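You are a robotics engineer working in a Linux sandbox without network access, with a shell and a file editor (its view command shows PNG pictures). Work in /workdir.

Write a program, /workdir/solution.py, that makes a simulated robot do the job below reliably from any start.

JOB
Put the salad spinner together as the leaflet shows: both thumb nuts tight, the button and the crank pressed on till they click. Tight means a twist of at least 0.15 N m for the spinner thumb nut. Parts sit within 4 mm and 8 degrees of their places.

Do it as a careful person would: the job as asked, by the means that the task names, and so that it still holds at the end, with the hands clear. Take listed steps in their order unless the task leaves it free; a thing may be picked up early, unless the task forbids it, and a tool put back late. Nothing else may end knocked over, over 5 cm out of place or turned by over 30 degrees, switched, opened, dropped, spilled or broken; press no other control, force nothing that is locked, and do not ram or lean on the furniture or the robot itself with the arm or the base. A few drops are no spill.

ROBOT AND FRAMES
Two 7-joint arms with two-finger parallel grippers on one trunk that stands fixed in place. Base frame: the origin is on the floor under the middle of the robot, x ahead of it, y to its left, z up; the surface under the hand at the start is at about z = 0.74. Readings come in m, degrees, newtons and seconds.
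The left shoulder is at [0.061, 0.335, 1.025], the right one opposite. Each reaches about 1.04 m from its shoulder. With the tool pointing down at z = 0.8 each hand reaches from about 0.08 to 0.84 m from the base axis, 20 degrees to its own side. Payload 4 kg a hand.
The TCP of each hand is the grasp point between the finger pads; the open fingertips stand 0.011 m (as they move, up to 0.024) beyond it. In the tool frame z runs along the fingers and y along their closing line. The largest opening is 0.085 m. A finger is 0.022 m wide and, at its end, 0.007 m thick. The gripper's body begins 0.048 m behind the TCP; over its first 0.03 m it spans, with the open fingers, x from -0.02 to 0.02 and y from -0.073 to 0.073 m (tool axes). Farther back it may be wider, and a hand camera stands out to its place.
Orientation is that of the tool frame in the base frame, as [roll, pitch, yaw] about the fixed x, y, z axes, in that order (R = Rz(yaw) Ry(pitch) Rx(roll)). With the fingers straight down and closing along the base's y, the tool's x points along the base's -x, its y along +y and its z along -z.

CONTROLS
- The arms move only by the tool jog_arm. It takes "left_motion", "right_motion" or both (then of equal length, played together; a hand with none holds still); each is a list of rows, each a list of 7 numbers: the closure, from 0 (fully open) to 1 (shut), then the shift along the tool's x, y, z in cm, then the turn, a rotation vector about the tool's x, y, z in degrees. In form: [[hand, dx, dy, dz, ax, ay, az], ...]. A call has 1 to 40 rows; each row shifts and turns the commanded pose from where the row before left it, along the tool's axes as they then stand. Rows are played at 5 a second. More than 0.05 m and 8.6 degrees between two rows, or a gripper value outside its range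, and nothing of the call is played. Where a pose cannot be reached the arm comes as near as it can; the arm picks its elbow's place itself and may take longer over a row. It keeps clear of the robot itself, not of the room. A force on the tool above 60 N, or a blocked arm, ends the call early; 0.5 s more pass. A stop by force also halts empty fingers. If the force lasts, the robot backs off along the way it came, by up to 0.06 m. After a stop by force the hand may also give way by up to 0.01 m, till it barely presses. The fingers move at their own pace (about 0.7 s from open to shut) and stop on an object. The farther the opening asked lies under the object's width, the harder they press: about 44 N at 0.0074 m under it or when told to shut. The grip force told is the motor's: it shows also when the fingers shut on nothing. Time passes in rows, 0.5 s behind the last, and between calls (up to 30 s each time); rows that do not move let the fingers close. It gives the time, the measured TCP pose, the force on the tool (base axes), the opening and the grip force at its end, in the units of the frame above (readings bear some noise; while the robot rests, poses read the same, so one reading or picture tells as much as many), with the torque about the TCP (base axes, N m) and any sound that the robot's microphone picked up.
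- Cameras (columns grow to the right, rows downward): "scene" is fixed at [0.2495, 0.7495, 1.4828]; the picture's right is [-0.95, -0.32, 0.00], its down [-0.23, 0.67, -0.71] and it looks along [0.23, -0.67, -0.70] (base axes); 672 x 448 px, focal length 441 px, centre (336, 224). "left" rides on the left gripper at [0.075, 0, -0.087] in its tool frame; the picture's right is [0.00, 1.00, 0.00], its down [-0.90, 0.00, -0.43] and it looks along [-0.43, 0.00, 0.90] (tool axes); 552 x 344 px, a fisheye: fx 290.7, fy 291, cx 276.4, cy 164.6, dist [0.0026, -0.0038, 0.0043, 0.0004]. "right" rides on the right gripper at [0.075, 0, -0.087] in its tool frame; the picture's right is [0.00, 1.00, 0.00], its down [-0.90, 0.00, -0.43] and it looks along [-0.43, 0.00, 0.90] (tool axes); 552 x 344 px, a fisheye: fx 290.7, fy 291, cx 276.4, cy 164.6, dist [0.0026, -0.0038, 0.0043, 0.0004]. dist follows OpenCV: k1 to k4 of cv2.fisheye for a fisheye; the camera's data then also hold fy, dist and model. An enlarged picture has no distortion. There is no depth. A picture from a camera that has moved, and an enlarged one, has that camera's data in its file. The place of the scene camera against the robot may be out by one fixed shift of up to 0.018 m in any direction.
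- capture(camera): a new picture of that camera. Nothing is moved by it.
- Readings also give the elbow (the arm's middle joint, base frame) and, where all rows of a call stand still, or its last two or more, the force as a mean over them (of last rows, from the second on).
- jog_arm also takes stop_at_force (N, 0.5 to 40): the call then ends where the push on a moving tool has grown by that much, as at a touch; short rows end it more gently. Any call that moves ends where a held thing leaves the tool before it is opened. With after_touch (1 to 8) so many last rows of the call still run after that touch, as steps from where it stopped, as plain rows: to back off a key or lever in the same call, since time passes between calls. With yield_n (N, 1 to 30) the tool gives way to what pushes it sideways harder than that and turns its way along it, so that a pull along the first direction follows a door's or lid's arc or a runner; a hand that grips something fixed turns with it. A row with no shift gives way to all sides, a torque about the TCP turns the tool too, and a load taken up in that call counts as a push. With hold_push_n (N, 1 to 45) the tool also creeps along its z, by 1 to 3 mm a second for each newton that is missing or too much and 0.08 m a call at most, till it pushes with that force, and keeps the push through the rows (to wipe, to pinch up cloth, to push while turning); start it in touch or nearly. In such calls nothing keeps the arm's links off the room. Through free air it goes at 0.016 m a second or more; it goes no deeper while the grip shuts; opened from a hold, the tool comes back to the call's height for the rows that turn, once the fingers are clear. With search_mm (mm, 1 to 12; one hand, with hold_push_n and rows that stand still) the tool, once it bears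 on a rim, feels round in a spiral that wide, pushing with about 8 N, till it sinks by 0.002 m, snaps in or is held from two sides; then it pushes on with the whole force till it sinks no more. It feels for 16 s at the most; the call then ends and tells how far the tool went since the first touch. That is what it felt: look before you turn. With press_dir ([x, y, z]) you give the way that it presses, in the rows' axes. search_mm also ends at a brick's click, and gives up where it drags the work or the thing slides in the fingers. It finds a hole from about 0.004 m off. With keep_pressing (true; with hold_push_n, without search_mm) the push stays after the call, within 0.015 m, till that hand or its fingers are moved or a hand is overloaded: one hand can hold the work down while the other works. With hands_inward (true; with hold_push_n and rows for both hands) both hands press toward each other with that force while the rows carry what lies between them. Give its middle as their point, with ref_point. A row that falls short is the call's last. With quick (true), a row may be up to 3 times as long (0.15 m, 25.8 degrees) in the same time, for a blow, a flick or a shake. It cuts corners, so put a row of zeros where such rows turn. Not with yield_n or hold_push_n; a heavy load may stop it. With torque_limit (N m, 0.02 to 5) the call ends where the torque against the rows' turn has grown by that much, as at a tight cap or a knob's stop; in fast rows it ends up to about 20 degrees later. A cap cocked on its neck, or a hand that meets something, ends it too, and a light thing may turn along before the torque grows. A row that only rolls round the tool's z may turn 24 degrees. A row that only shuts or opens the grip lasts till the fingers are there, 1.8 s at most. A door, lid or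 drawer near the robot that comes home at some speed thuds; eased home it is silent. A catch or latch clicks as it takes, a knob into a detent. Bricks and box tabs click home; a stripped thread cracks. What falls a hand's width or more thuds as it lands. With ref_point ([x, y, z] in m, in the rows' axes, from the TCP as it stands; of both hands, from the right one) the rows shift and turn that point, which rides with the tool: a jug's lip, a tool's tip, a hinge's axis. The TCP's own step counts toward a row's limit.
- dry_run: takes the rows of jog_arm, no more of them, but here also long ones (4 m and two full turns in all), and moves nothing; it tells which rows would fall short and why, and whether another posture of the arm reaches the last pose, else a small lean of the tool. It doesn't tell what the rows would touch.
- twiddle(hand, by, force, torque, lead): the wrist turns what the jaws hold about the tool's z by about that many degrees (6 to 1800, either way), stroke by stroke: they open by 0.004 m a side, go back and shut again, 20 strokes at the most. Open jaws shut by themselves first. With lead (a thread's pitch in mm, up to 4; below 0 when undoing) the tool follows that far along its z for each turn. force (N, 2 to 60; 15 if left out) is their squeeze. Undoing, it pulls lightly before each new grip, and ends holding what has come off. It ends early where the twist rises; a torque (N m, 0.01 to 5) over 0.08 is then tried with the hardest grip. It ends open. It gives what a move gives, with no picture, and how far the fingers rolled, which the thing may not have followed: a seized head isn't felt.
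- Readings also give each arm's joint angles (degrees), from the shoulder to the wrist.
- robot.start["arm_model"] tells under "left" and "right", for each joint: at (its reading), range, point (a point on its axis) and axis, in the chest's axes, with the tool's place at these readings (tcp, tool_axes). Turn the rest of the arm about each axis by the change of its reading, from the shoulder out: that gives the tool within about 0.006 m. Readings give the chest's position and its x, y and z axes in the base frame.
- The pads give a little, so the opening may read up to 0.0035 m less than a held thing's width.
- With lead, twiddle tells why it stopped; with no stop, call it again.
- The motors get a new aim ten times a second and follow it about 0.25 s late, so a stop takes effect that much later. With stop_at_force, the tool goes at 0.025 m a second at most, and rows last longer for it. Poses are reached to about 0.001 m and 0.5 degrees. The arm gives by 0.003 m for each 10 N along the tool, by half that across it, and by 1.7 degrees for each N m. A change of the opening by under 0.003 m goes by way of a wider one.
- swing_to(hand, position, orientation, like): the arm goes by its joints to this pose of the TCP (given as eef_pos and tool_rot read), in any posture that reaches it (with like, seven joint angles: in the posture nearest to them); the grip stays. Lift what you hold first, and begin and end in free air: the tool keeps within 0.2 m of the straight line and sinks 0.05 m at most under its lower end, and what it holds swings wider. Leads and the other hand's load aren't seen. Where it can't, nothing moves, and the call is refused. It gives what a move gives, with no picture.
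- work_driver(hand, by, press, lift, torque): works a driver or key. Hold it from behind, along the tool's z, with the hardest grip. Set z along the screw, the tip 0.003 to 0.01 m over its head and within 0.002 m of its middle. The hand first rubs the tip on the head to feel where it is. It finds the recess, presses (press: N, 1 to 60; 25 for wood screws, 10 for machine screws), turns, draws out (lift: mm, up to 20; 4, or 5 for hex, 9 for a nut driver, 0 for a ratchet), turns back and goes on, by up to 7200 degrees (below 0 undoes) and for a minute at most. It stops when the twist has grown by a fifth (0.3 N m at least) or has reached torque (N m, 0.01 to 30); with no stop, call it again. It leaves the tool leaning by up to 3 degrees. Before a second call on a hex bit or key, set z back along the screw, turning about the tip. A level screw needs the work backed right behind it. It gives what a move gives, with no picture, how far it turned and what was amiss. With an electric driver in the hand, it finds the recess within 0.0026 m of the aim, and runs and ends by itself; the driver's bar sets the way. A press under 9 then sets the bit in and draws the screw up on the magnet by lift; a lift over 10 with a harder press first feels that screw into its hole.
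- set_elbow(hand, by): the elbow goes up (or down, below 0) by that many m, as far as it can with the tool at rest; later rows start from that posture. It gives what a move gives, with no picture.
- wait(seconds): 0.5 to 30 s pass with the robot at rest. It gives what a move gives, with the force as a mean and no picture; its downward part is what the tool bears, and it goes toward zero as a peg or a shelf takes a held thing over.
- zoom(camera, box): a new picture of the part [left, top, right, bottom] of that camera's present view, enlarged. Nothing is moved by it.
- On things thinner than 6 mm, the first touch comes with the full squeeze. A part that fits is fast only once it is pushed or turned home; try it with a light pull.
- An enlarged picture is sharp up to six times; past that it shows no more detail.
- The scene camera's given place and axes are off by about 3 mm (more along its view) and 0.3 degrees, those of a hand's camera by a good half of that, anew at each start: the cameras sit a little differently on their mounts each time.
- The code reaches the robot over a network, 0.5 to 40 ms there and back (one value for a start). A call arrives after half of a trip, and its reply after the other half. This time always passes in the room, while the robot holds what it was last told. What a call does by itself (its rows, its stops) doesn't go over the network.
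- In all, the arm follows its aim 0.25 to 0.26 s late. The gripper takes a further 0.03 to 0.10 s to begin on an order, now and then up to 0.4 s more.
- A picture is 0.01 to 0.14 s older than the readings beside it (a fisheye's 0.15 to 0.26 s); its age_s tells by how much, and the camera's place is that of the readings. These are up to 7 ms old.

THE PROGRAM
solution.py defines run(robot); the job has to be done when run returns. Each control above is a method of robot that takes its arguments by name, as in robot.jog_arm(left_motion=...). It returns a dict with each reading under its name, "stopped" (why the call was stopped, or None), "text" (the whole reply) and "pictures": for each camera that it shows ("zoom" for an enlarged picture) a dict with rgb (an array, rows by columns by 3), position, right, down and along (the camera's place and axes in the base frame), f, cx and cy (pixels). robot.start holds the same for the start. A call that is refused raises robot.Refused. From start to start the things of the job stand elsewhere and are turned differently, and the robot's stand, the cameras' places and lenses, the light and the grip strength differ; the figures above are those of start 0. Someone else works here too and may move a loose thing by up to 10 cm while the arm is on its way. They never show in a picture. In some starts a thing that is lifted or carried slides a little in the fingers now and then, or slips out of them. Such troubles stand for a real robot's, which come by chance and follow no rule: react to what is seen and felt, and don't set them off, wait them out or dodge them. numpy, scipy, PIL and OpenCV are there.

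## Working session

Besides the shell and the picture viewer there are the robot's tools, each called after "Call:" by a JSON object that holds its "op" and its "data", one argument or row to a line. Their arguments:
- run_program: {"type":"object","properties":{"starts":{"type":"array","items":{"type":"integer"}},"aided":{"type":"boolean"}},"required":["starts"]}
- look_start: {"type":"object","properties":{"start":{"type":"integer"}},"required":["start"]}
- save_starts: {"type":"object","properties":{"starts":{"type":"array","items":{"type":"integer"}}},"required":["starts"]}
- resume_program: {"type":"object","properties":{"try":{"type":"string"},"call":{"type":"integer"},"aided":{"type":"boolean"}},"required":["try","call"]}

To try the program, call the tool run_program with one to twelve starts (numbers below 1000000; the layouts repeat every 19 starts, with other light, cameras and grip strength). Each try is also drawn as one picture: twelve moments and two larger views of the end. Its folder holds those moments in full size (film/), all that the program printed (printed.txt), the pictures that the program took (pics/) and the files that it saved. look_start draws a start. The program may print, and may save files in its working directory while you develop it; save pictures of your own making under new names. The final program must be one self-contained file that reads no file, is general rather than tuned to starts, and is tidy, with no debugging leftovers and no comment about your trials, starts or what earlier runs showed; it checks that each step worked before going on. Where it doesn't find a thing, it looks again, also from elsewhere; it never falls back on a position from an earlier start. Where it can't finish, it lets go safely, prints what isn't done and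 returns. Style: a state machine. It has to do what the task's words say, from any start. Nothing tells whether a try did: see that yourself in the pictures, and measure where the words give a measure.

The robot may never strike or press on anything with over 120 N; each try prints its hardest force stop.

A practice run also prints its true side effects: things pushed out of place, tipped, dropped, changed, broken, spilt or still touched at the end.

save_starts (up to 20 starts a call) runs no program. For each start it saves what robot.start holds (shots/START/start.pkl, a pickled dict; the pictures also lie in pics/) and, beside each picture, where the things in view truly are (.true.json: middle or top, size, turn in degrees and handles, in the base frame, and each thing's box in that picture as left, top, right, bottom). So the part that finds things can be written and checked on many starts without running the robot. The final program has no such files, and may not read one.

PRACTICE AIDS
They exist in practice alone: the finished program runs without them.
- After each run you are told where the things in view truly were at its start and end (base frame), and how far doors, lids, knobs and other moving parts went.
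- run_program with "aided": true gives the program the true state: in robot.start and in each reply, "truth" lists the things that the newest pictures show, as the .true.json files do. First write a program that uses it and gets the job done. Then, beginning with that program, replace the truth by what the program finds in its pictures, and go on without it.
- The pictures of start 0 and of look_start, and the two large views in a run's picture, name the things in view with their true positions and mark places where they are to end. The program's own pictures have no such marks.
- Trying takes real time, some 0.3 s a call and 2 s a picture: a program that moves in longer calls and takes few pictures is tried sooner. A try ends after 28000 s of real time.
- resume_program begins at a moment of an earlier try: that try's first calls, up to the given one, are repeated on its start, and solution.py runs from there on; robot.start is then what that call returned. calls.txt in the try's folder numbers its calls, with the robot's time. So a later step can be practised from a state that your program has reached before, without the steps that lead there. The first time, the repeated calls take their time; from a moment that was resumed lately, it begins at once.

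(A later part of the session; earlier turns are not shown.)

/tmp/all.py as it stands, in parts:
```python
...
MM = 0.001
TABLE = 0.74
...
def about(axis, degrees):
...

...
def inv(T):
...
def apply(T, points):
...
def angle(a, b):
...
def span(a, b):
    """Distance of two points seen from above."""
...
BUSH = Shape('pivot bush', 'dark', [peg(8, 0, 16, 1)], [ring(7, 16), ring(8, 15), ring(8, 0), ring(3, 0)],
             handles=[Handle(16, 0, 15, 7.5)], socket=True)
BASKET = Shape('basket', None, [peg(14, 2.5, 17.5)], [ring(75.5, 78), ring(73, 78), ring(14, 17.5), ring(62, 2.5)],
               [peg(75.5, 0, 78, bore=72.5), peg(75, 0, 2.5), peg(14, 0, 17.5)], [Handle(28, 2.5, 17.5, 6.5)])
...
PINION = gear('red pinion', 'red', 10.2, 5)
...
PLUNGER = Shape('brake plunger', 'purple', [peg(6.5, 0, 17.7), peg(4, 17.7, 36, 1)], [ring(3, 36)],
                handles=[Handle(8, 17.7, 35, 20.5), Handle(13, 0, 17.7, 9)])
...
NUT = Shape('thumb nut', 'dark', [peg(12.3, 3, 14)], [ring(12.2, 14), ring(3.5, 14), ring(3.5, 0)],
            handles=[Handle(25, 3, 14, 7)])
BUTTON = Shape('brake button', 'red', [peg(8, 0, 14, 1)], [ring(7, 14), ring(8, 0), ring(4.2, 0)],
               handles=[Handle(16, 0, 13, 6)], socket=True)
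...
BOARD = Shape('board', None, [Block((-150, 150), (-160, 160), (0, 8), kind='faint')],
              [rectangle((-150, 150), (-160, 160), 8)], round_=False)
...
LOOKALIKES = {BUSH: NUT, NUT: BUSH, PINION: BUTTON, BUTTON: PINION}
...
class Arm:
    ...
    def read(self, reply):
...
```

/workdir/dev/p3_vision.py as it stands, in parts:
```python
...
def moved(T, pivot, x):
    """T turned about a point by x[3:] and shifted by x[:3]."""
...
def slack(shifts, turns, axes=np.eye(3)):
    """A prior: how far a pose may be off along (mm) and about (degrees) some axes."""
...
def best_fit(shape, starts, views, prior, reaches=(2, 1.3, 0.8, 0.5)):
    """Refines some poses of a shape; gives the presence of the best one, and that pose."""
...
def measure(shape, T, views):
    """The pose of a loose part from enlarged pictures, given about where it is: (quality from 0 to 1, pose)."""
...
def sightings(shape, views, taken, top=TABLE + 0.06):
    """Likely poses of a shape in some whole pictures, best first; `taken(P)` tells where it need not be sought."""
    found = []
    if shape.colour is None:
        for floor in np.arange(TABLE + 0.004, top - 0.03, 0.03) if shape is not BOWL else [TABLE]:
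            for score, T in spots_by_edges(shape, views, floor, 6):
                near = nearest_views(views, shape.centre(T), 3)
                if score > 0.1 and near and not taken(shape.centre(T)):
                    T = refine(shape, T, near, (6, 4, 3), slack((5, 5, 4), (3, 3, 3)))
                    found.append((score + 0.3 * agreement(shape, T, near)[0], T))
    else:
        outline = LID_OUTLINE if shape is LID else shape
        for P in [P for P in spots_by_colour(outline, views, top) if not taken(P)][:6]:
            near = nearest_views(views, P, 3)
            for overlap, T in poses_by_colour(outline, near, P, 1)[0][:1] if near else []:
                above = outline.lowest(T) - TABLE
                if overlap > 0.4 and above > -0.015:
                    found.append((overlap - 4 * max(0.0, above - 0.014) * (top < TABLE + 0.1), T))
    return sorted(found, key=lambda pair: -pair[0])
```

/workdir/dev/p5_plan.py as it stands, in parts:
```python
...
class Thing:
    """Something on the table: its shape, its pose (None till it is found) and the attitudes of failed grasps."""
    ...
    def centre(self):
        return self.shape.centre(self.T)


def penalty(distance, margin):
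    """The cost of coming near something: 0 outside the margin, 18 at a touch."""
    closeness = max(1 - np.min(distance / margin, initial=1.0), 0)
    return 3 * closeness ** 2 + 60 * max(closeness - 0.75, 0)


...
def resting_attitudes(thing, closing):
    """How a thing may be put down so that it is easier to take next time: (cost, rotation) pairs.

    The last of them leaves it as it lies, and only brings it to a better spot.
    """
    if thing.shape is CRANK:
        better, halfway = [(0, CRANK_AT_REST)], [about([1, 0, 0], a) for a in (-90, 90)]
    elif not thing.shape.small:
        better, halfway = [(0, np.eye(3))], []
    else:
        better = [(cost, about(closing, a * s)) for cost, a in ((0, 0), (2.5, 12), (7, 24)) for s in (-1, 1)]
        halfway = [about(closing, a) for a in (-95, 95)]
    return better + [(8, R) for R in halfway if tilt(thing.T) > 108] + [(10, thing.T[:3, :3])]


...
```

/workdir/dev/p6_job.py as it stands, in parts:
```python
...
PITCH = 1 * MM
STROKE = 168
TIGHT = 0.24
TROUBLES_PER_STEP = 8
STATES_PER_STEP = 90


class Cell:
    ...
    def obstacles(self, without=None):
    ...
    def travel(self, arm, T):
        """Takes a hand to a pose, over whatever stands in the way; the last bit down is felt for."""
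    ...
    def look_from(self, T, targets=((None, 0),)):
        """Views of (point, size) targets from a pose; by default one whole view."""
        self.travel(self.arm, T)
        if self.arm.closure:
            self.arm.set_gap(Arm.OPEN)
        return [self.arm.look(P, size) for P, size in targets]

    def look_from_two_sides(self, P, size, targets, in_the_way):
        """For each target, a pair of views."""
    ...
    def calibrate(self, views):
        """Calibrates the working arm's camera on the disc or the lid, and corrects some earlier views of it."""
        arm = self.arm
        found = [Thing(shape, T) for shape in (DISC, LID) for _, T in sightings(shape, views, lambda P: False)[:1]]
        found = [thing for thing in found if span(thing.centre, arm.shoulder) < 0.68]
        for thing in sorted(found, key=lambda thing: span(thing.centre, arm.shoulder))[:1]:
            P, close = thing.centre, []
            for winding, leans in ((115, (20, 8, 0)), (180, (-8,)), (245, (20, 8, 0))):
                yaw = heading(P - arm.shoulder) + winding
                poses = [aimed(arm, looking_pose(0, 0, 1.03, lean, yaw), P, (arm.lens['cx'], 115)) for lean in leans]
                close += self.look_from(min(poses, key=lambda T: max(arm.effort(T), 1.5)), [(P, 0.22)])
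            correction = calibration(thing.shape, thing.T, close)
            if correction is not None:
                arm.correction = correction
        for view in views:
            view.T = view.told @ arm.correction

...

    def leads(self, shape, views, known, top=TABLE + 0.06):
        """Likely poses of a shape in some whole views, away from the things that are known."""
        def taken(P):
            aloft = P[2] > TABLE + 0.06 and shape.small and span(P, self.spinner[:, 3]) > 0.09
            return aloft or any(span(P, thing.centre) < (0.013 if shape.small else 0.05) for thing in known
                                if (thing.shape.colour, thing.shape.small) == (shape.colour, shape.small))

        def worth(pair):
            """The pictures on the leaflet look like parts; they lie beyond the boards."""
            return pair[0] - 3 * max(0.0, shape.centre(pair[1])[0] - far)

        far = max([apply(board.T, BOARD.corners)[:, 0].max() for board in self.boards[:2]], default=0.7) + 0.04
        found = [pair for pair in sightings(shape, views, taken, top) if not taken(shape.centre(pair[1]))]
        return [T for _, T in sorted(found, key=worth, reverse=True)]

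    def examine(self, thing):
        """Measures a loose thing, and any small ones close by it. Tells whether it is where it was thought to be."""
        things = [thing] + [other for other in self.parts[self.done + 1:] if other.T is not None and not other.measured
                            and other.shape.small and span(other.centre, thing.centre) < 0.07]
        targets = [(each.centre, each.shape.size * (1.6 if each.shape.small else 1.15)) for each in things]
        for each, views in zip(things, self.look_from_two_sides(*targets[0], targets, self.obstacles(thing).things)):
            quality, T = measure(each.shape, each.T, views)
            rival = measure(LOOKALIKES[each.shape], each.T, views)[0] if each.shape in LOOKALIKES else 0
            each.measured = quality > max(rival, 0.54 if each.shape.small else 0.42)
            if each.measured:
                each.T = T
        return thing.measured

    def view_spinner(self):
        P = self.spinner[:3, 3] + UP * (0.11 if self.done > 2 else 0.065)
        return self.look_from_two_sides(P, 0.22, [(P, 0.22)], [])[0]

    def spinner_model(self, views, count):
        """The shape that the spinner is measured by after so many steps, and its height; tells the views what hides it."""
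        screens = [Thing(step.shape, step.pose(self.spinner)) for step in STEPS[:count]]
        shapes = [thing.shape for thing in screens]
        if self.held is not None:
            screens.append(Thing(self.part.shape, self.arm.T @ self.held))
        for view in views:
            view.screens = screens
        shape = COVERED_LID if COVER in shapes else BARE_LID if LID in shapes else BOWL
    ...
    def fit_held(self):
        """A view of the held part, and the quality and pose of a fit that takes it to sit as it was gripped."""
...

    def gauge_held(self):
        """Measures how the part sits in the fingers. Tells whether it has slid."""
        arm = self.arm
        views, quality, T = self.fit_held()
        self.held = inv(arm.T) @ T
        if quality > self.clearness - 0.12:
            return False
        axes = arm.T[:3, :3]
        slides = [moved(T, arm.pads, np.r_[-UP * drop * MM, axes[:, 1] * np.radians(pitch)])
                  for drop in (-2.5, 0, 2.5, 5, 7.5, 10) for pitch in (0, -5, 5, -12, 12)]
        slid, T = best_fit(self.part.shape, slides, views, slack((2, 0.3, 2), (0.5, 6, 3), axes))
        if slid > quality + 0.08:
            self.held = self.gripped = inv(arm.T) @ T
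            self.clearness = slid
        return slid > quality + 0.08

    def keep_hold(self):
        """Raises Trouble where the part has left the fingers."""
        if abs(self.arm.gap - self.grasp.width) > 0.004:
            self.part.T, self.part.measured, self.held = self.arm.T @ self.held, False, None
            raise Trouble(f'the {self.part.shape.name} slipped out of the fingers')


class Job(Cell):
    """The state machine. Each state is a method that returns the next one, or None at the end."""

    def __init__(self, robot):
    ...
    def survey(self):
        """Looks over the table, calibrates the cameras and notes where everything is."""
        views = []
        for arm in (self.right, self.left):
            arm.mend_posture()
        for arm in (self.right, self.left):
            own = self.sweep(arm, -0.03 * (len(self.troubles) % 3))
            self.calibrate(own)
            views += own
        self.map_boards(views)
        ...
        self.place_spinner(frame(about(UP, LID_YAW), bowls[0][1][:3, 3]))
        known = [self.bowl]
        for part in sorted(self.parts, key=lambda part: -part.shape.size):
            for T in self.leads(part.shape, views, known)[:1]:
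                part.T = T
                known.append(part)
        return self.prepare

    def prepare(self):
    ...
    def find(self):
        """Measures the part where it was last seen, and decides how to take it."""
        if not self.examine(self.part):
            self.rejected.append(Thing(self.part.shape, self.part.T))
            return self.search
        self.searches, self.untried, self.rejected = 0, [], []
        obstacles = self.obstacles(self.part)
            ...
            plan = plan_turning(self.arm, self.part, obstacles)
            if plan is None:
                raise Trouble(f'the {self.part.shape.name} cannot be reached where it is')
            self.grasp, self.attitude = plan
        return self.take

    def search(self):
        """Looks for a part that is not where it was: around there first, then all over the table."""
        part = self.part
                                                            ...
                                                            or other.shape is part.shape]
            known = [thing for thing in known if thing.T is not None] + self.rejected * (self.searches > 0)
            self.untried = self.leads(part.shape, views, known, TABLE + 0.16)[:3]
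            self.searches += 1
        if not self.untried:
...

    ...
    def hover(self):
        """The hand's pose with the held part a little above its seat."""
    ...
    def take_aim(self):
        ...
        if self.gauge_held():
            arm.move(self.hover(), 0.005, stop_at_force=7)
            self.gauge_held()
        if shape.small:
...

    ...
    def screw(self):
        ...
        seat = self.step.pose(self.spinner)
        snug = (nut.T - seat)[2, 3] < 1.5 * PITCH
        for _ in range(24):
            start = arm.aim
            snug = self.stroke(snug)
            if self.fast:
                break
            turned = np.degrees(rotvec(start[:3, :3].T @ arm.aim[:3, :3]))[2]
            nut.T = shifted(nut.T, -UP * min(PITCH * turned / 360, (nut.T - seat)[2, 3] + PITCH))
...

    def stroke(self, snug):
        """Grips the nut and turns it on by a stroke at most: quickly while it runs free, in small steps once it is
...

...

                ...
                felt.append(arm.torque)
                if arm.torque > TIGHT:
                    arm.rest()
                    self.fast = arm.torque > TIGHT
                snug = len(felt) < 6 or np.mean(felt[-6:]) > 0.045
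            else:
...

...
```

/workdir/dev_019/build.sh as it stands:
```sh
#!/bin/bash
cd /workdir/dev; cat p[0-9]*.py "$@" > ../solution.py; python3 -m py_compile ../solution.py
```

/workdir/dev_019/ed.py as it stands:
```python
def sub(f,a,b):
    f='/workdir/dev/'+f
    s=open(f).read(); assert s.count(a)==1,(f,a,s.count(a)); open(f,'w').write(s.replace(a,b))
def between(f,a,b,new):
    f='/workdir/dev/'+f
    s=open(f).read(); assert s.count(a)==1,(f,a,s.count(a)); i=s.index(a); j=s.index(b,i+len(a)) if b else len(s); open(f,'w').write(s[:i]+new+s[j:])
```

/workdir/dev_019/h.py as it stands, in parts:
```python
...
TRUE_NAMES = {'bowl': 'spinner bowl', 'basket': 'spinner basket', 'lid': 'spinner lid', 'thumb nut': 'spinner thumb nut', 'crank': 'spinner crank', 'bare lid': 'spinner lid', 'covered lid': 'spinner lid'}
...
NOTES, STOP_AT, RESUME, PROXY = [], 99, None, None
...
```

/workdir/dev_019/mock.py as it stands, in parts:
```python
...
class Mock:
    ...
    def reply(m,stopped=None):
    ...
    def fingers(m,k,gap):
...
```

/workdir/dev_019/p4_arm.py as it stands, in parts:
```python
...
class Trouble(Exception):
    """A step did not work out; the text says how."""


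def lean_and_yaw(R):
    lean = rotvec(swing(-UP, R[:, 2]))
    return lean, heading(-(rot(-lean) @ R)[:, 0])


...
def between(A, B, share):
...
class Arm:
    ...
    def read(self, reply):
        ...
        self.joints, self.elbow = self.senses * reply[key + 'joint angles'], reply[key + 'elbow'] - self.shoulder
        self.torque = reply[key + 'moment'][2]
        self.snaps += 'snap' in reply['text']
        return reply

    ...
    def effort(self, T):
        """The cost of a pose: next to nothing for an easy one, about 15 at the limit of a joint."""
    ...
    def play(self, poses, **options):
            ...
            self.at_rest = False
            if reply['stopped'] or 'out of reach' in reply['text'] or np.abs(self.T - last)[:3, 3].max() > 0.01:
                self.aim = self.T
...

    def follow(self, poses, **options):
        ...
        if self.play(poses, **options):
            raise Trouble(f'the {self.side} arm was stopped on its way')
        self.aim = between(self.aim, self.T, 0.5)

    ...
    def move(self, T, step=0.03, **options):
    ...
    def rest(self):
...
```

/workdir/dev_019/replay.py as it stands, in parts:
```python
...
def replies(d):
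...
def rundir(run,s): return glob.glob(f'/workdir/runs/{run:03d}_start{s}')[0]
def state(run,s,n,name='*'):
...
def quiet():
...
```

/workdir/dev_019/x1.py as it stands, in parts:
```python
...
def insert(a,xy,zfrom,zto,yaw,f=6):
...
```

```bash
cd /workdir/dev; python3 - <<'EOF'
exec(open('/workdir/dev/replay.py').read())
R=replies(rundir(19,1)); print(repr(R[33]['stopped']), '|', R[33]['text'][-250:])
for s in (5,6,12,13):
    R=replies(rundir(19,s)); print(s,set(str(r.get('stopped'))[:60] for r in R.values()))
EOF
grep -n "TROUBLE" /workdir/runs/019_start5/log.txt | cut -c1-120
```

```text
None | row 5: joint 6 at its end (1 is at the shoulder); short by 0.009 m and 5.0 degrees)
right joints allow a turn about the tool's z of: [170.0, -180.0]
chest position: [0.0, 0.0001, 1.0247]
chest axes: [[1.0, 0.0, 0.0], [0.0, 1.0, 0.0], [0.0, 0.0, 1.0]]
5 {'stopped in row 21 (right hand): the force on the tool change', 'stopped in row 26 (right hand): the force on the tool change', 'stopped in row 24 (right hand): the force on the tool change', 'stopped in row 14 (right hand): the force on the tool change', 'stopped in row 25 (right hand): the force on the tool change', 'stopped in row 22 (right hand): the force on the tool change', 'stopped in row 19 (left hand): the force on the tool changed', 'stopped in row 20 (left hand): the force on the tool changed', 'stopped in row 8 (left hand): the force on the tool changed ', 'stopped in row 29 (right hand): the force on the tool change', 'stopped in row 11 (left hand): the force on the tool changed', 'stopped in row 13 (left hand): the force on the tool changed', 'stopped in row 3 (right hand): the held thing left the tool;', 'stopped in row 19 (right hand): the force on the tool change', 'stopped in row 5 (left hand): the torque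 grew by the amount ', 'stopped in row 9 (right hand): the force on the tool changed', 'stopped in row 14 (left hand): the force on the tool changed', 'None', 'stopped in row 6 (right hand): the held thing left the tool;', 'stopped in row 18 (left hand): the force on the tool changed', 'stopped in row 6 (left hand): the force on the tool changed ', 'stopped in row 2 (right hand): the held thing left the tool;', 'stopped in row 4 (left hand): the torque grew by the amount '}
6 {'stopped in row 26 (right hand): the force on the tool change', 'stopped in row 24 (right hand): the force on the tool change', 'stopped in row 25 (right hand): the force on the tool change', 'stopped in row 20 (left hand): the force on the tool changed', 'stopped in row 16 (right hand): the force on the tool change', 'stopped in row 21 (left hand): the force on the tool changed', 'stopped in row 10 (left hand): the force on the tool changed', 'stopped in row 16 (left hand): the force on the tool changed', 'stopped in row 28 (right hand): the force on the tool change', 'stopped in row 19 (right hand): the force on the tool change', 'stopped in row 5 (left hand): the torque grew by the amount ', 'stopped in row 27 (right hand): the force on the tool change', 'stopped in row 23 (left hand): the force on the tool changed', 'stopped in row 22 (left hand): the force on the tool changed', 'stopped in row 14 (left hand): the force on the tool changed', 'stopped in row 12 (left hand): the force on the tool changed', 'None', 'stopped in row 19 (left hand): the force on the tool changed', 'stopped in row 9 (left hand): the force on the tool changed ', 'stopped in row 4 (left hand): the torque grew by the amount '}
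12 {'stopped in row 26 (right hand): the force on the tool change', 'stopped in row 8 (right hand): the force on the tool changed', 'stopped in row 24 (right hand): the force on the tool change', 'stopped in row 25 (right hand): the force on the tool change', 'stopped in row 21 (left hand): the force on the tool changed', 'stopped in row 10 (left hand): the force on the tool changed', 'stopped in row 13 (right hand): the force on the tool change', 'stopped in row 4 (right hand): the force on the tool changed', 'stopped in row 16 (left hand): the force on the tool changed', 'stopped in row 13 (left hand): the force on the tool changed', 'stopped in row 19 (right hand): the force on the tool change', 'stopped in row 5 (left hand): the torque grew by the amount ', 'stopped in row 23 (right hand): the force on the tool change', 'stopped in row 15 (left hand): the force on the tool changed', 'stopped in row 9 (right hand): the force on the tool changed', 'stopped in row 23 (left hand): the force on the tool changed', 'stopped in row 10 (right hand): the force on the tool change', 'stopped in row 12 (left hand): the force on the tool changed', 'None', 'stopped in row 17 (left hand): the force on the tool changed', 'stopped in row 9 (left hand): the force on the tool changed ', 'stopped in row 4 (left hand): the torque grew by the amount '}
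13 {'stopped in row 21 (right hand): the force on the tool change', 'stopped in row 26 (right hand): the force on the tool change', 'stopped in row 8 (right hand): the force on the tool changed', 'stopped in row 24 (right hand): the force on the tool change', 'stopped in row 17 (right hand): the force on the tool change', 'stopped in row 5 (right hand): the held thing left the tool;', 'stopped in row 22 (right hand): the force on the tool change', 'stopped in row 20 (left hand): the force on the tool changed', 'stopped in row 16 (right hand): the force on the tool change', 'stopped in row 21 (left hand): the force on the tool changed', 'stopped in row 8 (left hand): the force on the tool changed ', 'stopped in row 23 (right hand): the force on the tool change', 'stopped in row 15 (left hand): the force on the tool changed', 'stopped in row 7 (right hand): the force on the tool changed', 'stopped in row 9 (right hand): the force on the tool changed', 'stopped in row 27 (right hand): the force on the tool change', 'stopped in row 5 (right hand): the force on the tool changed', 'stopped in row 14 (left hand): the force on the tool changed', 'stopped in row 6 (right hand): the force on the tool changed', 'None', 'stopped in row 19 (left hand): the force on the tool changed', 'stopped in row 9 (left hand): the force on the tool changed ', 'stopped in row 4 (left hand): the torque grew by the amount '}
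395:   TROUBLE 3 carry the right arm was stopped on its way
397:   TROUBLE 3 recover the lid slipped out of the fingers
587:   TROUBLE 6 take the orange crank gear is no longer where it was
1302:   TROUBLE 12 put_down the right arm was stopped on its way
1304:   TROUBLE 12 recover the crank slipped out of the fingers
1353:   TROUBLE 12 put_down the right arm was stopped on its way
1355:   TROUBLE 12 recover the crank slipped out of the fingers
1402:   TROUBLE 12 carry the right arm was stopped on its way
1404:   TROUBLE 12 recover the crank slipped out of the fingers
```

```bash
cd /workdir/dev; cat > /tmp/e2.py <<'EOF'
from ed import *
sub('p4_arm.py', '''    """A step did not work out; the text says how."""

''', '''    """A step did not work out; the text says how."""


class OutOfReach(Trouble):
    """A move fell short, though nothing was in its way."""

''')
sub('p4_arm.py', '''        self.torque = reply[key + 'moment'][2]
''', '''        self.torque, self.stopped = reply[key + 'moment'][2], reply.get('stopped')
''')
sub('p4_arm.py', "if reply['stopped'] or 'out of reach'", "if self.stopped or 'out of reach'")
sub('p4_arm.py', '''            raise Trouble(f'the {self.side} arm was stopped on its way')
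''', '''            if self.stopped:
                raise Trouble(f'the {self.side} arm was stopped on its way')
            raise OutOfReach(f'the {self.side} arm could not reach far enough')
''')
sub('p6_job.py', '''        """Views of (point, size) targets from a pose; by default one whole view."""
        self.travel(self.arm, T)
''', '''        """Views of (point, size) targets from a pose, or from as near it as the hand gets; by default one whole view."""
        with contextlib.suppress(OutOfReach):
            self.travel(self.arm, T)
''')
sub('p6_job.py', '''            for winding, leans in ((115, (20, 8, 0)), (180, (-8,)), (245, (20, 8, 0))):
''', '''            for winding, leans, easy in ((115, (20, 8, 0), 1.5), (180, (-8, -2, 4), 9), (245, (20, 8, 0), 1.5)):
''')
sub('p6_job.py', "max(arm.effort(T), 1.5)), [(P, 0.22)])", "max(arm.effort(T), easy)), [(P, 0.22)])")
between('p6_job.py', '    def leads(self', '    def view_spinner', '''    def leads(self, shape, views, known, top=TABLE + 0.06):
        """Likely poses of a shape in some whole views, away from the things that are known: (worth, pose), best first."""
        def taken(P):
            aloft = P[2] > TABLE + 0.06 and shape.small and span(P, self.spinner[:, 3]) > 0.09
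            return aloft or any(thing.stands_for(shape, P) for thing in known)

        # The pictures on the leaflet look like parts; they lie beyond the boards.
        far = max([apply(board.T, BOARD.corners)[:, 0].max() for board in self.boards[:2]], default=0.7) + 0.04
        found = [(score - 3 * max(0.0, shape.centre(T)[0] - far), T) for score, T in sightings(shape, views, taken, top)
                 if not taken(shape.centre(T))]
        return sorted(found, key=lambda pair: -pair[0])

    def note_parts(self, views):
        """Gives each part its likeliest place; a spot that may be one of two parts goes to the one that fits better."""
        leads = [(worth, shape, T) for shape in dict.fromkeys(part.shape for part in self.parts)
                 for worth, T in self.leads(shape, views, [self.bowl])]
        for _, shape, T in sorted(leads, key=lambda lead: -lead[0]):
            if not any(part.stands_for(shape, shape.centre(T)) for part in self.parts):
                for part in [part for part in self.parts if part.shape is shape and part.T is None][:1]:
                    part.T = T

    def examine(self, thing):
        """Measures a loose thing, and any small ones close by it. Tells whether it is where it was thought to be."""
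        later = self.parts[self.done + 1:]
        things = [thing] + [other for other in later if other.T is not None and not other.measured
                            and other.shape.small and span(other.centre, thing.centre) < 0.07]
        targets = [(each.centre, each.shape.size * (1.6 if each.shape.small else 1.15)) for each in things]
        mistaken = []
        for each, views in zip(things, self.look_from_two_sides(*targets[0], targets, self.obstacles(thing).things)):
            quality, T = measure(each.shape, each.T, views)
            rival, S = measure(LOOKALIKES[each.shape], each.T, views) if each.shape in LOOKALIKES else (0, None)
            each.measured = quality > max(rival, 0.54 if each.shape.small else 0.42)
            if each.measured:
                each.T = T
            elif rival > 0.62:
                mistaken.append((each, Thing(LOOKALIKES[each.shape], S)))
        for each, seen in mistaken:
            self.sort_out(each, seen)
        for other in later:
            if thing.measured and not other.measured and other.stands_for(thing.shape, thing.centre):
                other.T = None
        return thing.measured

    def sort_out(self, part, seen):
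        """A lookalike was seen where a part was thought to be. If it was thought to be elsewhere, they trade places."""
        twins = [other for other in self.parts[self.done:] if other.shape is seen.shape]
        if not part.measured and not any(other.stands_for(seen.shape, seen.centre) for other in twins):
            for other in [other for other in twins if not other.measured][:1]:
                part.T, other.T, other.measured = other.T, seen.T, True

''')
sub('p5_plan.py', '''        return self.shape.centre(self.T)

''', '''        return self.shape.centre(self.T)

    def stands_for(self, shape, P):
        """Whether what looks like a shape at some point is this very thing."""
        alike = (self.shape.colour, self.shape.small) == (shape.colour, shape.small)
        return alike and self.T is not None and span(P, self.centre) < (0.013 if shape.small else 0.05)

''')
sub('p6_job.py', '''        known = [self.bowl]
        for part in sorted(self.parts, key=lambda part: -part.shape.size):
            for T in self.leads(part.shape, views, known)[:1]:
                part.T = T
                known.append(part)
        return self.prepare
''', '''        self.note_parts(views)
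        return self.prepare
''')
sub('p6_job.py', '''        if not self.examine(self.part):
            self.rejected.append(Thing(self.part.shape, self.part.T))
            return self.search
''', '''        lead = self.part.T
        if not self.examine(self.part):
            self.rejected.append(Thing(self.part.shape, lead))
            return self.search if self.part.T is lead else self.prepare
''')
sub('p6_job.py', '''            if plan is None:
                raise Trouble(f'the {self.part.shape.name} cannot be reached where it is')
''', '''            if plan is None:
                self.doubt_neighbours()
                raise Trouble(f'the {self.part.shape.name} cannot be reached where it is')
''')
sub('p6_job.py', '''    def search(self):
''', '''    def doubt_neighbours(self):
        """What seems to be in the way may have been moved: it is measured anew, and forgotten if that fails again."""
        for other in self.parts[self.done + 1:]:
            if other.T is not None and other.shape.small and span(other.centre, self.part.centre) < 0.07:
                if not other.measured and len(self.troubles) > 1:
                    other.T = None
                other.measured = False

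    def search(self):
''')
sub('p6_job.py', '''            known = [thing for thing in known if thing.T is not None] + self.rejected * (self.searches > 0)
            self.untried = self.leads(part.shape, views, known, TABLE + 0.16)[:3]
''', '''            known += self.rejected * (self.searches > 0)
            self.untried = [T for _, T in self.leads(part.shape, views, known, TABLE + 0.16)[:3]]
''')
sub('p3_vision.py', "if not taken(P)][:6]:", "if not taken(P)][:8]:")
sub('p5_plan.py', '''        better = [(cost, about(closing, a * s)) for cost, a in ((0, 0), (2.5, 12), (7, 24)) for s in (-1, 1)]
''', '''        tilts = [(0, 0), (2.5, 12)] + [(7, 24)] * (thing.shape is not PLUNGER)
        better = [(cost, about(closing, a * s)) for cost, a in tilts for s in (-1, 1)]
''')
between('p6_job.py', '    def gauge_held(self):', '    def keep_hold', '''    def gauge_held(self):
        """Measures how the part sits in the fingers. Tells whether it has slid.

        No slide is sought for the basket, whose rim is easily mixed up with that of the bowl behind it.
        """
        arm, shape = self.arm, self.part.shape
        views, quality, T = self.fit_held()
        self.held = inv(arm.T) @ T
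        if quality > self.clearness - 0.12 or shape is BASKET:
            return False
        axes, before = arm.T[:3, :3], arm.T @ self.gripped

        def after_slide(x, z, pitch):
            start = moved(before, arm.pads, np.r_[axes @ [x, 0, z] * MM, axes[:, 1] * np.radians(pitch)])
            fit, S = best_fit(shape, [start], views, slack((1, 0.3, 1), (0.5, 3, 1.5), axes))
            way = np.linalg.norm(apply(S @ inv(before), arm.pads) - arm.pads) / MM
            return fit - 0.02 * np.hypot(way, angle(S[:3, 2], before[:3, 2]) / 2), fit, S

        slides = itertools.product((0, -2.5, 2.5), (0, -2.5, 2.5, 5, 8), (0, -5, 5))
        worth, fit, T = max(itertools.starmap(after_slide, slides), key=lambda found: found[0])
        if worth > quality + 0.04:
            self.held = self.gripped = inv(arm.T) @ T
            self.clearness = fit
        return worth > quality + 0.04

''')
sub('p6_job.py', "            arm.move(self.hover(), 0.005, stop_at_force=7)\n", "            self.travel(arm, self.hover())\n")
sub('p6_job.py', '''TIGHT = 0.24
TROUBLES_PER_STEP = 8
STATES_PER_STEP = 90
''', '''TIGHT = (0.24, 0.24, 0.215, 0.19, 0.17)  # N m; the margin shrinks from stroke to stroke where a weak grip slips
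TROUBLES_PER_STEP = 16
STATES_PER_STEP = 160
''')
sub('p6_job.py', '''        snug = (nut.T - seat)[2, 3] < 1.5 * PITCH
        for _ in range(24):
            start = arm.aim
            snug = self.stroke(snug)
            if self.fast:
                break
''', '''        snug, snug_strokes = (nut.T - seat)[2, 3] < 1.5 * PITCH, 0
        for _ in range(24):
            start = arm.aim
            snug = self.stroke(snug, TIGHT[min(snug_strokes, len(TIGHT) - 1)])
            if self.fast:
                break
            snug_strokes += snug
''')
sub('p6_job.py', "    def stroke(self, snug):", "    def stroke(self, snug, tight):")
sub('p6_job.py', '''                if arm.torque > TIGHT:
                    arm.rest()
                    self.fast = arm.torque > TIGHT
''', '''                if arm.torque > tight:
                    arm.rest()
                    self.fast = arm.torque > tight
''')
EOF
python3 - <<'EOF'
import sys; sys.path.insert(0,'.')
exec(open('/tmp/e2.py').read())
EOF
./build.sh h.py; awk 'length>125' p*_*.py; cat mock.py | head -90
```

```text
"""Crude offline stand-in for the robot: exercises the code paths and the planners."""
from lib import *
COL={'red':(190,40,35),'orange':(225,115,35),'yellow':(225,180,40),'green':(70,150,50),'blue':(45,95,175),'purple':(110,50,135),'dark':(42,42,46),None:(225,222,215)}
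def layout(s):
    f=f'/tmp/layout{s}.pkl'
    if os.path.exists(f): return pickle.load(open(f,'rb'))
    tr={}
    for c in ('scene','left','right'):
        for t in json.load(open(f'/workdir/shots/{s}/pics/000_{c}.true.json'))['things']:
            if not any(k[0]==t['name'] and span(v['centre'],t['centre'])<.004 for k,v in tr.items()): tr[t['name'],len(tr)]=t
    out=[]; d=load(s) if s in SS else None
    if d: CC=truecal(d); tr={(n,i):t for n,l in d['truth'].items() for i,t in enumerate(l)}
    for (n,_),t in tr.items():
        P=np.array(t['centre'])
        if 'board' in n: out.append((n,frame(about(UP,t['yaw']),[*P[:2],.74])))
        elif n in NAMES:
            sh=NAMES[n]; R=about(UP,t['yaw'])@about([0,1,0],t['tilt']) if not(sh is CRANK and t['tilt']>60) else about(UP,t['yaw'])@about([1,0,0],90)
            T=frame(R,P-R@sh.middle)
            if d and (t['tilt'] or not sh.round):
                for u,got in d['looks']:
                    if u['name']==n and span(u['centre'],P)<.004: T=measure(sh,T,[mkview(e,CC[e[0]]) for e in got])[1]; T=T if t['tilt'] else levelled(sh,T); T=shifted(T,(P-sh.centre(T))*(sh is not CRANK))
            if not t['tilt']: T[2,3]=t['foot_top_z'][0]
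            T=shifted(T,UP*max(0,.74-sh.lowest(T))); out.append((n,T))
    pickle.dump(out,open(f,'wb')); return out
class Mock:
    class Refused(Exception): pass
    def __init__(m,s,events=()):
        m.start=pickle.load(open(f'/workdir/shots/{s}/start.pkl','rb')); m.t=0; m.calls=0; m.pics=0; m.events=list(events); m.rng=np.random.default_rng(s)
        m.things=[]; m.boards=[]
        for n,T in layout(s):
            if 'board' in n: m.boards.append(Thing(BOARD,T)); m.boards[-1].grey='grey' in n
            else: m.things.append(Thing(NAMES[n],T))
        m.pegs=[Thing(PEGS,b.T) for b in m.boards if b.grey]
        m.A={k:Arm(m,k) for k in ('left','right')}; m.hold={k:None for k in m.A}; m.inn=[]; m.warned=set()
        m.bowl=[t for t in m.things if t.shape is BOWL][0]; m.S=frame(about(UP,-90),m.bowl.T[:3,3]); m.screw=0; m.heard=''
        m.err={k:frame(rot(m.rng.normal(0,.002,3)),m.rng.normal(0,.001,3)) for k in m.A}
        for a in m.A.values(): a.Mz=0
    def reply(m,stopped=None):
        r=dict(stopped=stopped,text=m.heard,time=m.t); m.heard=''; m.calls+=1
        for k,a in m.A.items():
            r.update({k+'_eef_pos':a.T[:3,3].copy(),k+'_tool_rot':Rotation.from_matrix(a.T[:3,:3]).as_euler('xyz',degrees=True),k+'_finger_gap':a.gap,k+'_force':[0,0,0],k+'_moment':[0,0,a.Mz],k+'_joint angles':(a.senses*[(p:=a.posture(a.T)).bearing,p.pitch,0,p.fold,p.roll,p.bend,180-p.winding]).tolist(),k+'_elbow':(p.elbow+a.shoulder).tolist(),k+'_gripper_force':0})
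        return r
    def warn(m,*a):
        k=(m.job.done,)+a[:2]
        if k not in m.warned: m.warned.add(k); print('   WARN step',m.job.done,*a)
    def wait(m,seconds): m.t+=seconds; return m.reply()
    def set_elbow(m,hand,by): m.t+=1; return m.reply()
    def swing_to(m,hand,position,orientation,like): m.t+=2; return m.reply()
    def support(m,t,T):
        if t not in m.inn and span(T[:,3],m.S[:,3])<.09 and len(m.inn)<13:
            st=STEPS[len(m.inn)]; seat=st.pose(m.S); ok=span(T[:,3],seat[:,3])<(.0012 if t.shape is not LID else .002) and tilt(T)<4
            return T[2,3]-seat[2,3]-(st.rest if ok else st.entry)*MM,ok
        return t.shape.lowest(T)-(.748 if any(BOARD.solids[0].distance(apply(inv(b.T),[[*t.shape.centre(T)[:2],.744]]))[0]<0 for b in m.boards) else .74),False
    def fingers(m,k,gap):
        a=m.A[k]
        if m.hold[k] and gap>a.gap:
            t=m.hold[k][0]; m.hold[k]=None; a.Mz=0
            if t not in m.inn:
                h,ok=m.support(t,t.T)
                if h>.004: m.warn('released high',t.shape.name,h)
                if ok:
                    st=STEPS[len(m.inn)]
                    if t.shape is LID: m.S=frame(levelled(LID,t.T)[:3,:3],m.S[:3,3])
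                    t.T=shifted(st.pose(m.S),UP*st.rest*MM); m.inn.append(t); m.screw=0
                elif tilt(t.T)<30 and t.shape is not CRANK: t.T=levelled(t.shape,t.T); t.T=shifted(t.T,-UP*m.support(t,t.T)[0])
        if not m.hold[k] and gap<a.gap:
            for t in m.things[::-1]:
                for h in t.shape.handles:
                    Q=apply(inv(a.T)@t.T,[[*(np.array(h.at)*MM),z*MM] for z in np.linspace(h.low,h.high,12)]); w=h.width*MM
                    if gap<w<a.gap and not m.hold[k] and ((abs(Q[:,0])<(.07 if h.flat else .011))&(abs(Q[:,1])<(a.gap-w)/2+.001)&(Q[:,2]<(.08 if h.flat else reach_of_tips(w)))&(Q[:,2]>-.02)).sum()>2:
                        m.hold[k]=[t,Grasp(None,h,w,0).centred(inv(a.T)@t.T)]; a.gap=w
        if not m.hold[k]: a.gap=gap
    def jog_arm(m,left_motion=None,right_motion=None,stop_at_force=None,torque_limit=None):
        k='left' if left_motion else 'right'; a=m.A[k]; rows=left_motion or right_motion; m.t+=.5
        assert 0<len(rows)<=40
        for r in rows:
            roll=np.hypot(r[4],r[5])<.01
            assert np.linalg.norm(r[1:4])<=5 and np.linalg.norm(r[4:])<=(24 if roll else 8.6),r
        for r in rows:
            m.t+=max(.2,np.linalg.norm(r[1:4])/2.5 if stop_at_force else 0); m.fingers(k,.085*(1-r[0]))
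            T=a.T@frame(rot(np.radians(r[4:])),np.array(r[1:4])/100); stop=None; H=m.hold[k]
            for e in list(m.events):
                if e(m,k,T): m.events.remove(e)
            H=m.hold[k]
            if H and H[0] not in m.inn:
                h,_=m.support(H[0],T@H[1])
                if h<0 and T[2,3]<a.T[2,3]-1e-5:
                    if not stop_at_force or h<-.006: m.warn('load rams',H[0].shape.name,h)
                    else: T=shifted(T,-UP*h); stop='force'
                H[0].T=T@H[1]
```

```bash
cd /workdir/runs; python3 - <<'EOF'
import re
for s in (6,8,3):
    L=open(f'019_start{s}/log.txt').read().split('\n'); out=[]; on=False
    for l in L:
        if l.startswith('=='):
            if on and out: print(s,' '.join(out[-150:])); print()
            on='screw' in l; out=[]
        elif on:
            m=re.search(r' l (jog_\d+|wait).*Mz(-?[\d.]+) gap([\d.]+)/(\d+)N',l)
            if m:
                if float(m[3])>27: out.append('|')
                else: out.append(('w' if m[1]=='wait' else 'T' if 'torq' in l else '')+str(round(float(m[2])*100)))
EOF
```

```text
6 19 15 16 21 14 9 17 16 14 12 20 11 11 7 11 17 16 16 16 14 16 18 15 15 16 13 13 14 14 9 16 19 12 14 17 10 14 12 12 10 14 18 11 15 13 16 14 18 19 11 8 10 15 13 13 17 15 16 19 21 14 20 20 16 13 13 16 12 9 11 16 | 12 12 10 22 17 27 w22 24 23 21 14 14 10 8 16 15 16 21 17 25 w20 14 21 11 5 18 9 23 24 27 w20 26 w23 18 21 12 11 15 14 16 21 24 21 20 18 21 14 10 8 13 16 21 21 24 21 12 15 9 13 7 12 24 24 18 21 18 17 12 5 14 17 20 25 w21 28 w26 | |

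6 18 18 17 19 14 16 17 10 15 12 8 10 10 17 17 16 16 15 10 15 13 13 12 10 14 13 16 23 23 22 10 17 10 15 13 15 14 16 11 15 20 21 13 18 16 15 12 19 | 17 14 14 14 13 15 14 5 6 22 18 20 13 16 10 10 12 8 8 19 16 26 w9 14 19 19 10 17 12 5 14 15 22 18 15 21 18 16 16 12 13 13 9 13 16 15 14 20 20 17 18 12 12 8 14 6 13 23 22 16 14 16 10 11 14 21 17 26 w24 24 19 20 13 14 11 | 20 16 18 18 10 6 16 19 24 28 w24 22 20 17 13 14 9 13 15 17 17 29 w25 | |

8 | | | | T-3 | T4 | T2 | T-7 | T-1 | T-1 | T-1 | T-1 | T-1 | T-3 | T1 | T-3 | T-1 | T3 5 8 9 12 9 8 12 11 13 14 6 10 7 17 14 13 11 16 14 12 8 13 15 15 12 14 15 14 18 19 13 16 14 14 16 17 17 22 14 22 | 17 15 13 16 13 16 17 18 19 16 17 14 18 16 12 16 34 w32 | |

8 | | | T-2 | T1 | T-1 | T0 | T4 | T-1 | T3 | T-3 | T-5 | T1 | T3 | T0 | T-5 | T0 10 6 10 7 5 11 13 6 12 10 16 12 12 19 16 11 19 20 17 15 19 16 15 10 16 16 17 18 14 17 17 19 17 14 16 19 13 21 19 12 | 18 14 17 17 19 22 18 12 22 18 20 21 21 19 21 21 22 28 w9 26 w10 23 26 w15 16 22 24 38 w33 | |

3 | | | | T-4 | T1 | T2 | T0 | T0 | T-1 | T1 | T4 | T2 | T-5 | T1 | T0 | T-1 | T-4 6 7 8 8 10 7 8 16 9 14 12 12 9 10 12 12 14 10 15 13 14 16 19 18 12 19 15 13 21 12 17 20 9 16 20 16 21 21 23 17 16 20 15 21 21 17 24 27 w12 21 19 | 18 25 w14 17 19 22 21 22 39 w36 | |

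3 | | | | T1 | T-3 | T-2 | T2 | T2 | T0 | T-3 | T-1 | T3 | T-2 | T-2 | T2 | T6 | T-9 6 9 7 7 7 8 9 14 17 11 11 16 12 13 22 11 12 11 12 9 15 15 19 18 17 11 13 13 15 11 19 14 18 23 19 21 17 19 18 23 20 18 | 14 20 17 24 18 18 22 25 w10 16 13 25 w13 25 w7 14 23 19 21 23 24 23 11 27 w10 17 35 w21 14 42 w38 | |
```

```bash
cd /workdir/dev; python3 - <<'EOF'
from ed import *
sub('p6_job.py','''TIGHT = (0.24, 0.24, 0.215, 0.19, 0.17)  # N m; the margin shrinks from stroke to stroke where a weak grip slips
''','''TIGHT = (0.24, 0.24, 0.215, 0.19, 0.17, 0.155)  # N m; the margin shrinks from stroke to stroke where a weak grip slips
''')
EOF
cat > /tmp/sv.py <<'EOF'
exec(open('/workdir/dev/replay.py').read())
quiet()
for s in (3,5,6,7,8,12,13,16,18):
    job=state(19,s,0,'survey'); eff=[]
    lf=job.look_from
    def look_from(T,*a,lf=lf,job=job):
        eff.append(round(job.arm.effort(T),1)); return lf(T,*a)
    job.look_from=look_from
    t0=time.time(); job.survey(); TR={}
    for n,r in PROXY.robot.R.items():
        if n<=PROXY.n:
            for t in r.get('truth') or []: TR[t['name'],round(t['centre'][0],2),round(t['centre'][1],2)]=t
    bad=[]
    for p in job.parts:
        d=[np.linalg.norm(t['centre']-p.centre)*1e3 for t in TR.values() if t['name']==TRUE_NAMES.get(p.shape.name,p.shape.name)] if p.T is not None else [999]
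        if min(d)>9: bad.append((p.shape.name,round(min(d))))
    print(s,PROXY.n,'%.0fs'%(time.time()-t0),bad,eff[6:9],eff[15:18],flush=True)
EOF
(python3 /tmp/sv.py > /tmp/sv.out 2>&1 &); timeout 560 python3 mock.py 1 6 2>&1 | cut -c1-200 | tail -30; cat /tmp/sv.out
```

```text
   WARN step 0 effort left 34 [-28.  17.  85.   0.  78.  35.] survey
   WARN step 0 effort right 109 [ 12.  18.  84.   0.  78. 340.] survey
   WARN step 10 effort left 19 [-38.  63.  21.   0.  96. 262.] screw
The salad spinner is put together.
1 done 13 sim 822 s calls 668 pics 136 cpu 236 0:survey(34) 12:find(18) 13:finish(0)
   WARN step 0 effort left 84 [-16.  21.  79.   0.  80.  23.] survey
   WARN step 0 effort right 148 [  8.  15.  90.   0.  76. 345.] survey
The salad spinner is put together.
6 done 13 sim 863 s calls 682 pics 142 cpu 216 0:survey(33) 0:find(17) 0:put_down(3) 13:finish(0)
3 71 35s [] [0.3, 0.6, np.float64(0.5)] [np.float64(1.2), 0.0, np.float64(0.4)]
5 72 35s [('red pinion', 579), ('brake button', 578)] [np.float64(0.3), 0.0, np.float64(0.8)] [np.float64(1.1), 0.0, np.float64(0.4)]
6 76 38s [('red pinion', 423), ('brake button', 424)] [0.3, 0.4, np.float64(0.5)] [np.float64(1.5), 0.0, np.float64(0.5)]
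7 74 35s [('red pinion', 999), ('brake button', 455)] [np.float64(0.3), 0.0, np.float64(0.8)] [np.float64(1.0), 0.0, np.float64(0.4)]
8 73 29s [('red pinion', 991), ('brake button', 990)] [0.3, np.float64(4.3), np.float64(0.4)] [np.float64(0.8), 0.0, np.float64(0.3)]
12 72 35s [] [np.float64(0.3), 0.0, np.float64(0.7)] [0.2, 0.0, np.float64(0.7)]
13 74 33s [] [0.3, np.float64(4.3), np.float64(0.4)] [np.float64(0.7), 0.0, np.float64(0.3)]
16 72 36s [('red pinion', 999), ('brake button', 206)] [np.float64(0.3), 0.0, np.float64(0.8)] [np.float64(1.4), 0.0, np.float64(0.4)]
18 72 37s [('red pinion', 614), ('brake button', 612)] [np.float64(0.3), 0.0, np.float64(0.7)] [0.2, 0.0, np.float64(0.6)]
```

```bash
cd /workdir/dev; cat > /tmp/sv2.py <<'EOF'
exec(open('/workdir/dev/replay.py').read())
quiet()
for s in map(int,sys.argv[1:]):
    job=state(19,s,0,'survey')
    def note_parts(views):
        TR={}
        for n,r in PROXY.robot.R.items():
            if n<=PROXY.n:
                for t in r.get('truth') or []: TR[t['name'],round(t['centre'][0],2),round(t['centre'][1],2)]=t
        for sh in (PINION,BUTTON,NUT,BUSH):
            out=[]
            for w,T in job.leads(sh,views,[job.bowl]):
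                t=min(TR.values(),key=lambda t:np.linalg.norm(t['centre']-sh.centre(T)))
                out.append('%s %.2f'%(t['name'].split()[-1] if np.linalg.norm(t['centre']-sh.centre(T))<.012 else '?',w))
            print(s,sh.name,':',', '.join(out),flush=True)
    job.note_parts=note_parts; job.survey()
EOF
python3 /tmp/sv2.py 3 5 6 7 > /tmp/a.out 2>&1 & python3 /tmp/sv2.py 8 12 13 16 18 > /tmp/b.out 2>&1; wait; cat /tmp/a.out /tmp/b.out
```

```text
3 red pinion : pinion 0.84, button 0.61
3 brake button : button 0.83, pinion 0.82
3 thumb nut : nut 0.90, nut 0.79, bush 0.71, plunger 0.49
3 pivot bush : bush 0.82, nut 0.69, nut 0.65, plunger 0.58, ? 0.17, ? 0.07
5 red pinion : pinion 0.80, button 0.61
5 brake button : pinion 0.87, button 0.81
5 thumb nut : nut 0.88, nut 0.87, bush 0.64, ? 0.42
5 pivot bush : bush 0.81, nut 0.67, nut 0.63, plunger 0.53
6 red pinion : pinion 0.71, button 0.58
6 brake button : pinion 0.89, button 0.77
6 thumb nut : nut 0.87, bush 0.65, nut 0.63
6 pivot bush : bush 0.80, nut 0.66, nut 0.64
7 red pinion : pinion 0.72
7 brake button : pinion 0.89, button 0.57
7 thumb nut : nut 0.90, nut 0.90, ? 0.71, bush 0.55, ? 0.33
7 pivot bush : bush 0.77, ? 0.71, nut 0.67, nut 0.65
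8 red pinion : pinion 0.78, button 0.56
8 brake button : pinion 0.86, button 0.77
8 thumb nut : nut 0.92, nut 0.89, gear 0.71, bush 0.62, ? 0.39
8 pivot bush : bush 0.84, gear 0.75, nut 0.67, nut 0.60, ? 0.44, ? 0.35
12 red pinion : pinion 0.88, button 0.62
12 brake button : pinion 0.86, button 0.86
12 thumb nut : nut 0.94, nut 0.90, bush 0.55, ? 0.30
12 pivot bush : bush 0.75, nut 0.63, nut 0.63, ? 0.20
13 red pinion : pinion 0.91, button 0.57
13 brake button : button 0.78, pinion 0.78
13 thumb nut : nut 0.92, nut 0.92, bush 0.64, plunger 0.46
13 pivot bush : bush 0.85, nut 0.64, nut 0.64, plunger 0.42, ? 0.24
16 red pinion : pinion 0.83
16 brake button : pinion 0.90, button 0.43
16 thumb nut : nut 0.92, nut 0.91, bush 0.63, plunger 0.57
16 pivot bush : bush 0.84, nut 0.66, nut 0.63, plunger 0.55, ? 0.43
18 red pinion : pinion 0.84, button 0.52
18 brake button : pinion 0.85, button 0.75
18 thumb nut : nut 0.89, bush 0.64, nut 0.64
18 pivot bush : bush 0.83, nut 0.63, nut 0.48
```

```bash
cd /workdir/dev; python3 - <<'EOF'
from ed import *
between('p6_job.py', '    def leads(self', '    def examine', '''    def leads(self, shape, views, known, top=TABLE + 0.06):
        """Likely poses of a shape in some whole views, best first, away from the things that are known."""
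        def taken(P):
            aloft = P[2] > TABLE + 0.06 and shape.small and span(P, self.spinner[:, 3]) > 0.09
            return aloft or any(thing.stands_for(shape, P) for thing in known)

        def worth(pair):
            """The pictures on the leaflet look like parts; they lie beyond the boards."""
            return pair[0] - 3 * max(0.0, shape.centre(pair[1])[0] - far)

        far = max([apply(board.T, BOARD.corners)[:, 0].max() for board in self.boards[:2]], default=0.7) + 0.04
        found = [pair for pair in sightings(shape, views, taken, top) if not taken(shape.centre(pair[1]))]
        return [T for _, T in sorted(found, key=worth, reverse=True)]

''')
sub('p6_job.py', '''        self.note_parts(views)
''', '''        for part in self.parts:
            part.T = next(iter(self.leads(part.shape, views, [self.bowl] + self.parts)), None)
''')
sub('p6_job.py', "self.untried = [T for _, T in self.leads(part.shape, views, known, TABLE + 0.16)[:3]]", "self.untried = self.leads(part.shape, views, known, TABLE + 0.16)[:3]")
sub('p3_vision.py', "if not taken(P)][:8]:", "if not taken(P)][:6]:")
EOF
sed -i 's/^for s in (3,5,6,7,8,12,13,16,18):/for s in map(int,sys.argv[1:]):/' /tmp/sv.py
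python3 /tmp/sv.py 3 5 6 7 > /tmp/a.out 2>&1 & python3 /tmp/sv.py 8 12 13 16 18 > /tmp/b.out 2>&1; wait; cat /tmp/a.out /tmp/b.out | cut -c1-60; cat /tmp/opt.py
```

```text
3 71 27s [] [0.3, 0.6, np.float64(0.5)] [np.float64(1.2), 0.
5 72 33s [] [np.float64(0.3), 0.0, np.float64(0.8)] [np.floa
6 76 19s [] [0.3, 0.4, np.float64(0.5)] [np.float64(1.5), 0.
7 74 22s [] [np.float64(0.3), 0.0, np.float64(0.8)] [np.floa
8 73 26s [] [0.3, np.float64(4.3), np.float64(0.4)] [np.floa
12 72 32s [] [np.float64(0.3), 0.0, np.float64(0.7)] [0.2, 0
13 74 21s [] [0.3, np.float64(4.3), np.float64(0.4)] [np.flo
16 72 25s [] [np.float64(0.3), 0.0, np.float64(0.8)] [np.flo
18 72 27s [] [np.float64(0.3), 0.0, np.float64(0.7)] [0.2, 0
_stroke = Job.stroke
def stroke(self, snug):
    r = _stroke(self, snug)
    if self.fast and self.done == 10 and np.abs(np.array(PROXY.start['left_eef_pos']) - MARK).max() < 0.002:
        say('   MARGIN TEST'); NOTES.append('margin-test')
        for k in range(8): self.left.play(self.left.rolls(2, 6, PITCH))
    return r
Job.stroke = stroke
MARK = np.array([0.4422, 0.1254, 1.0491])
```

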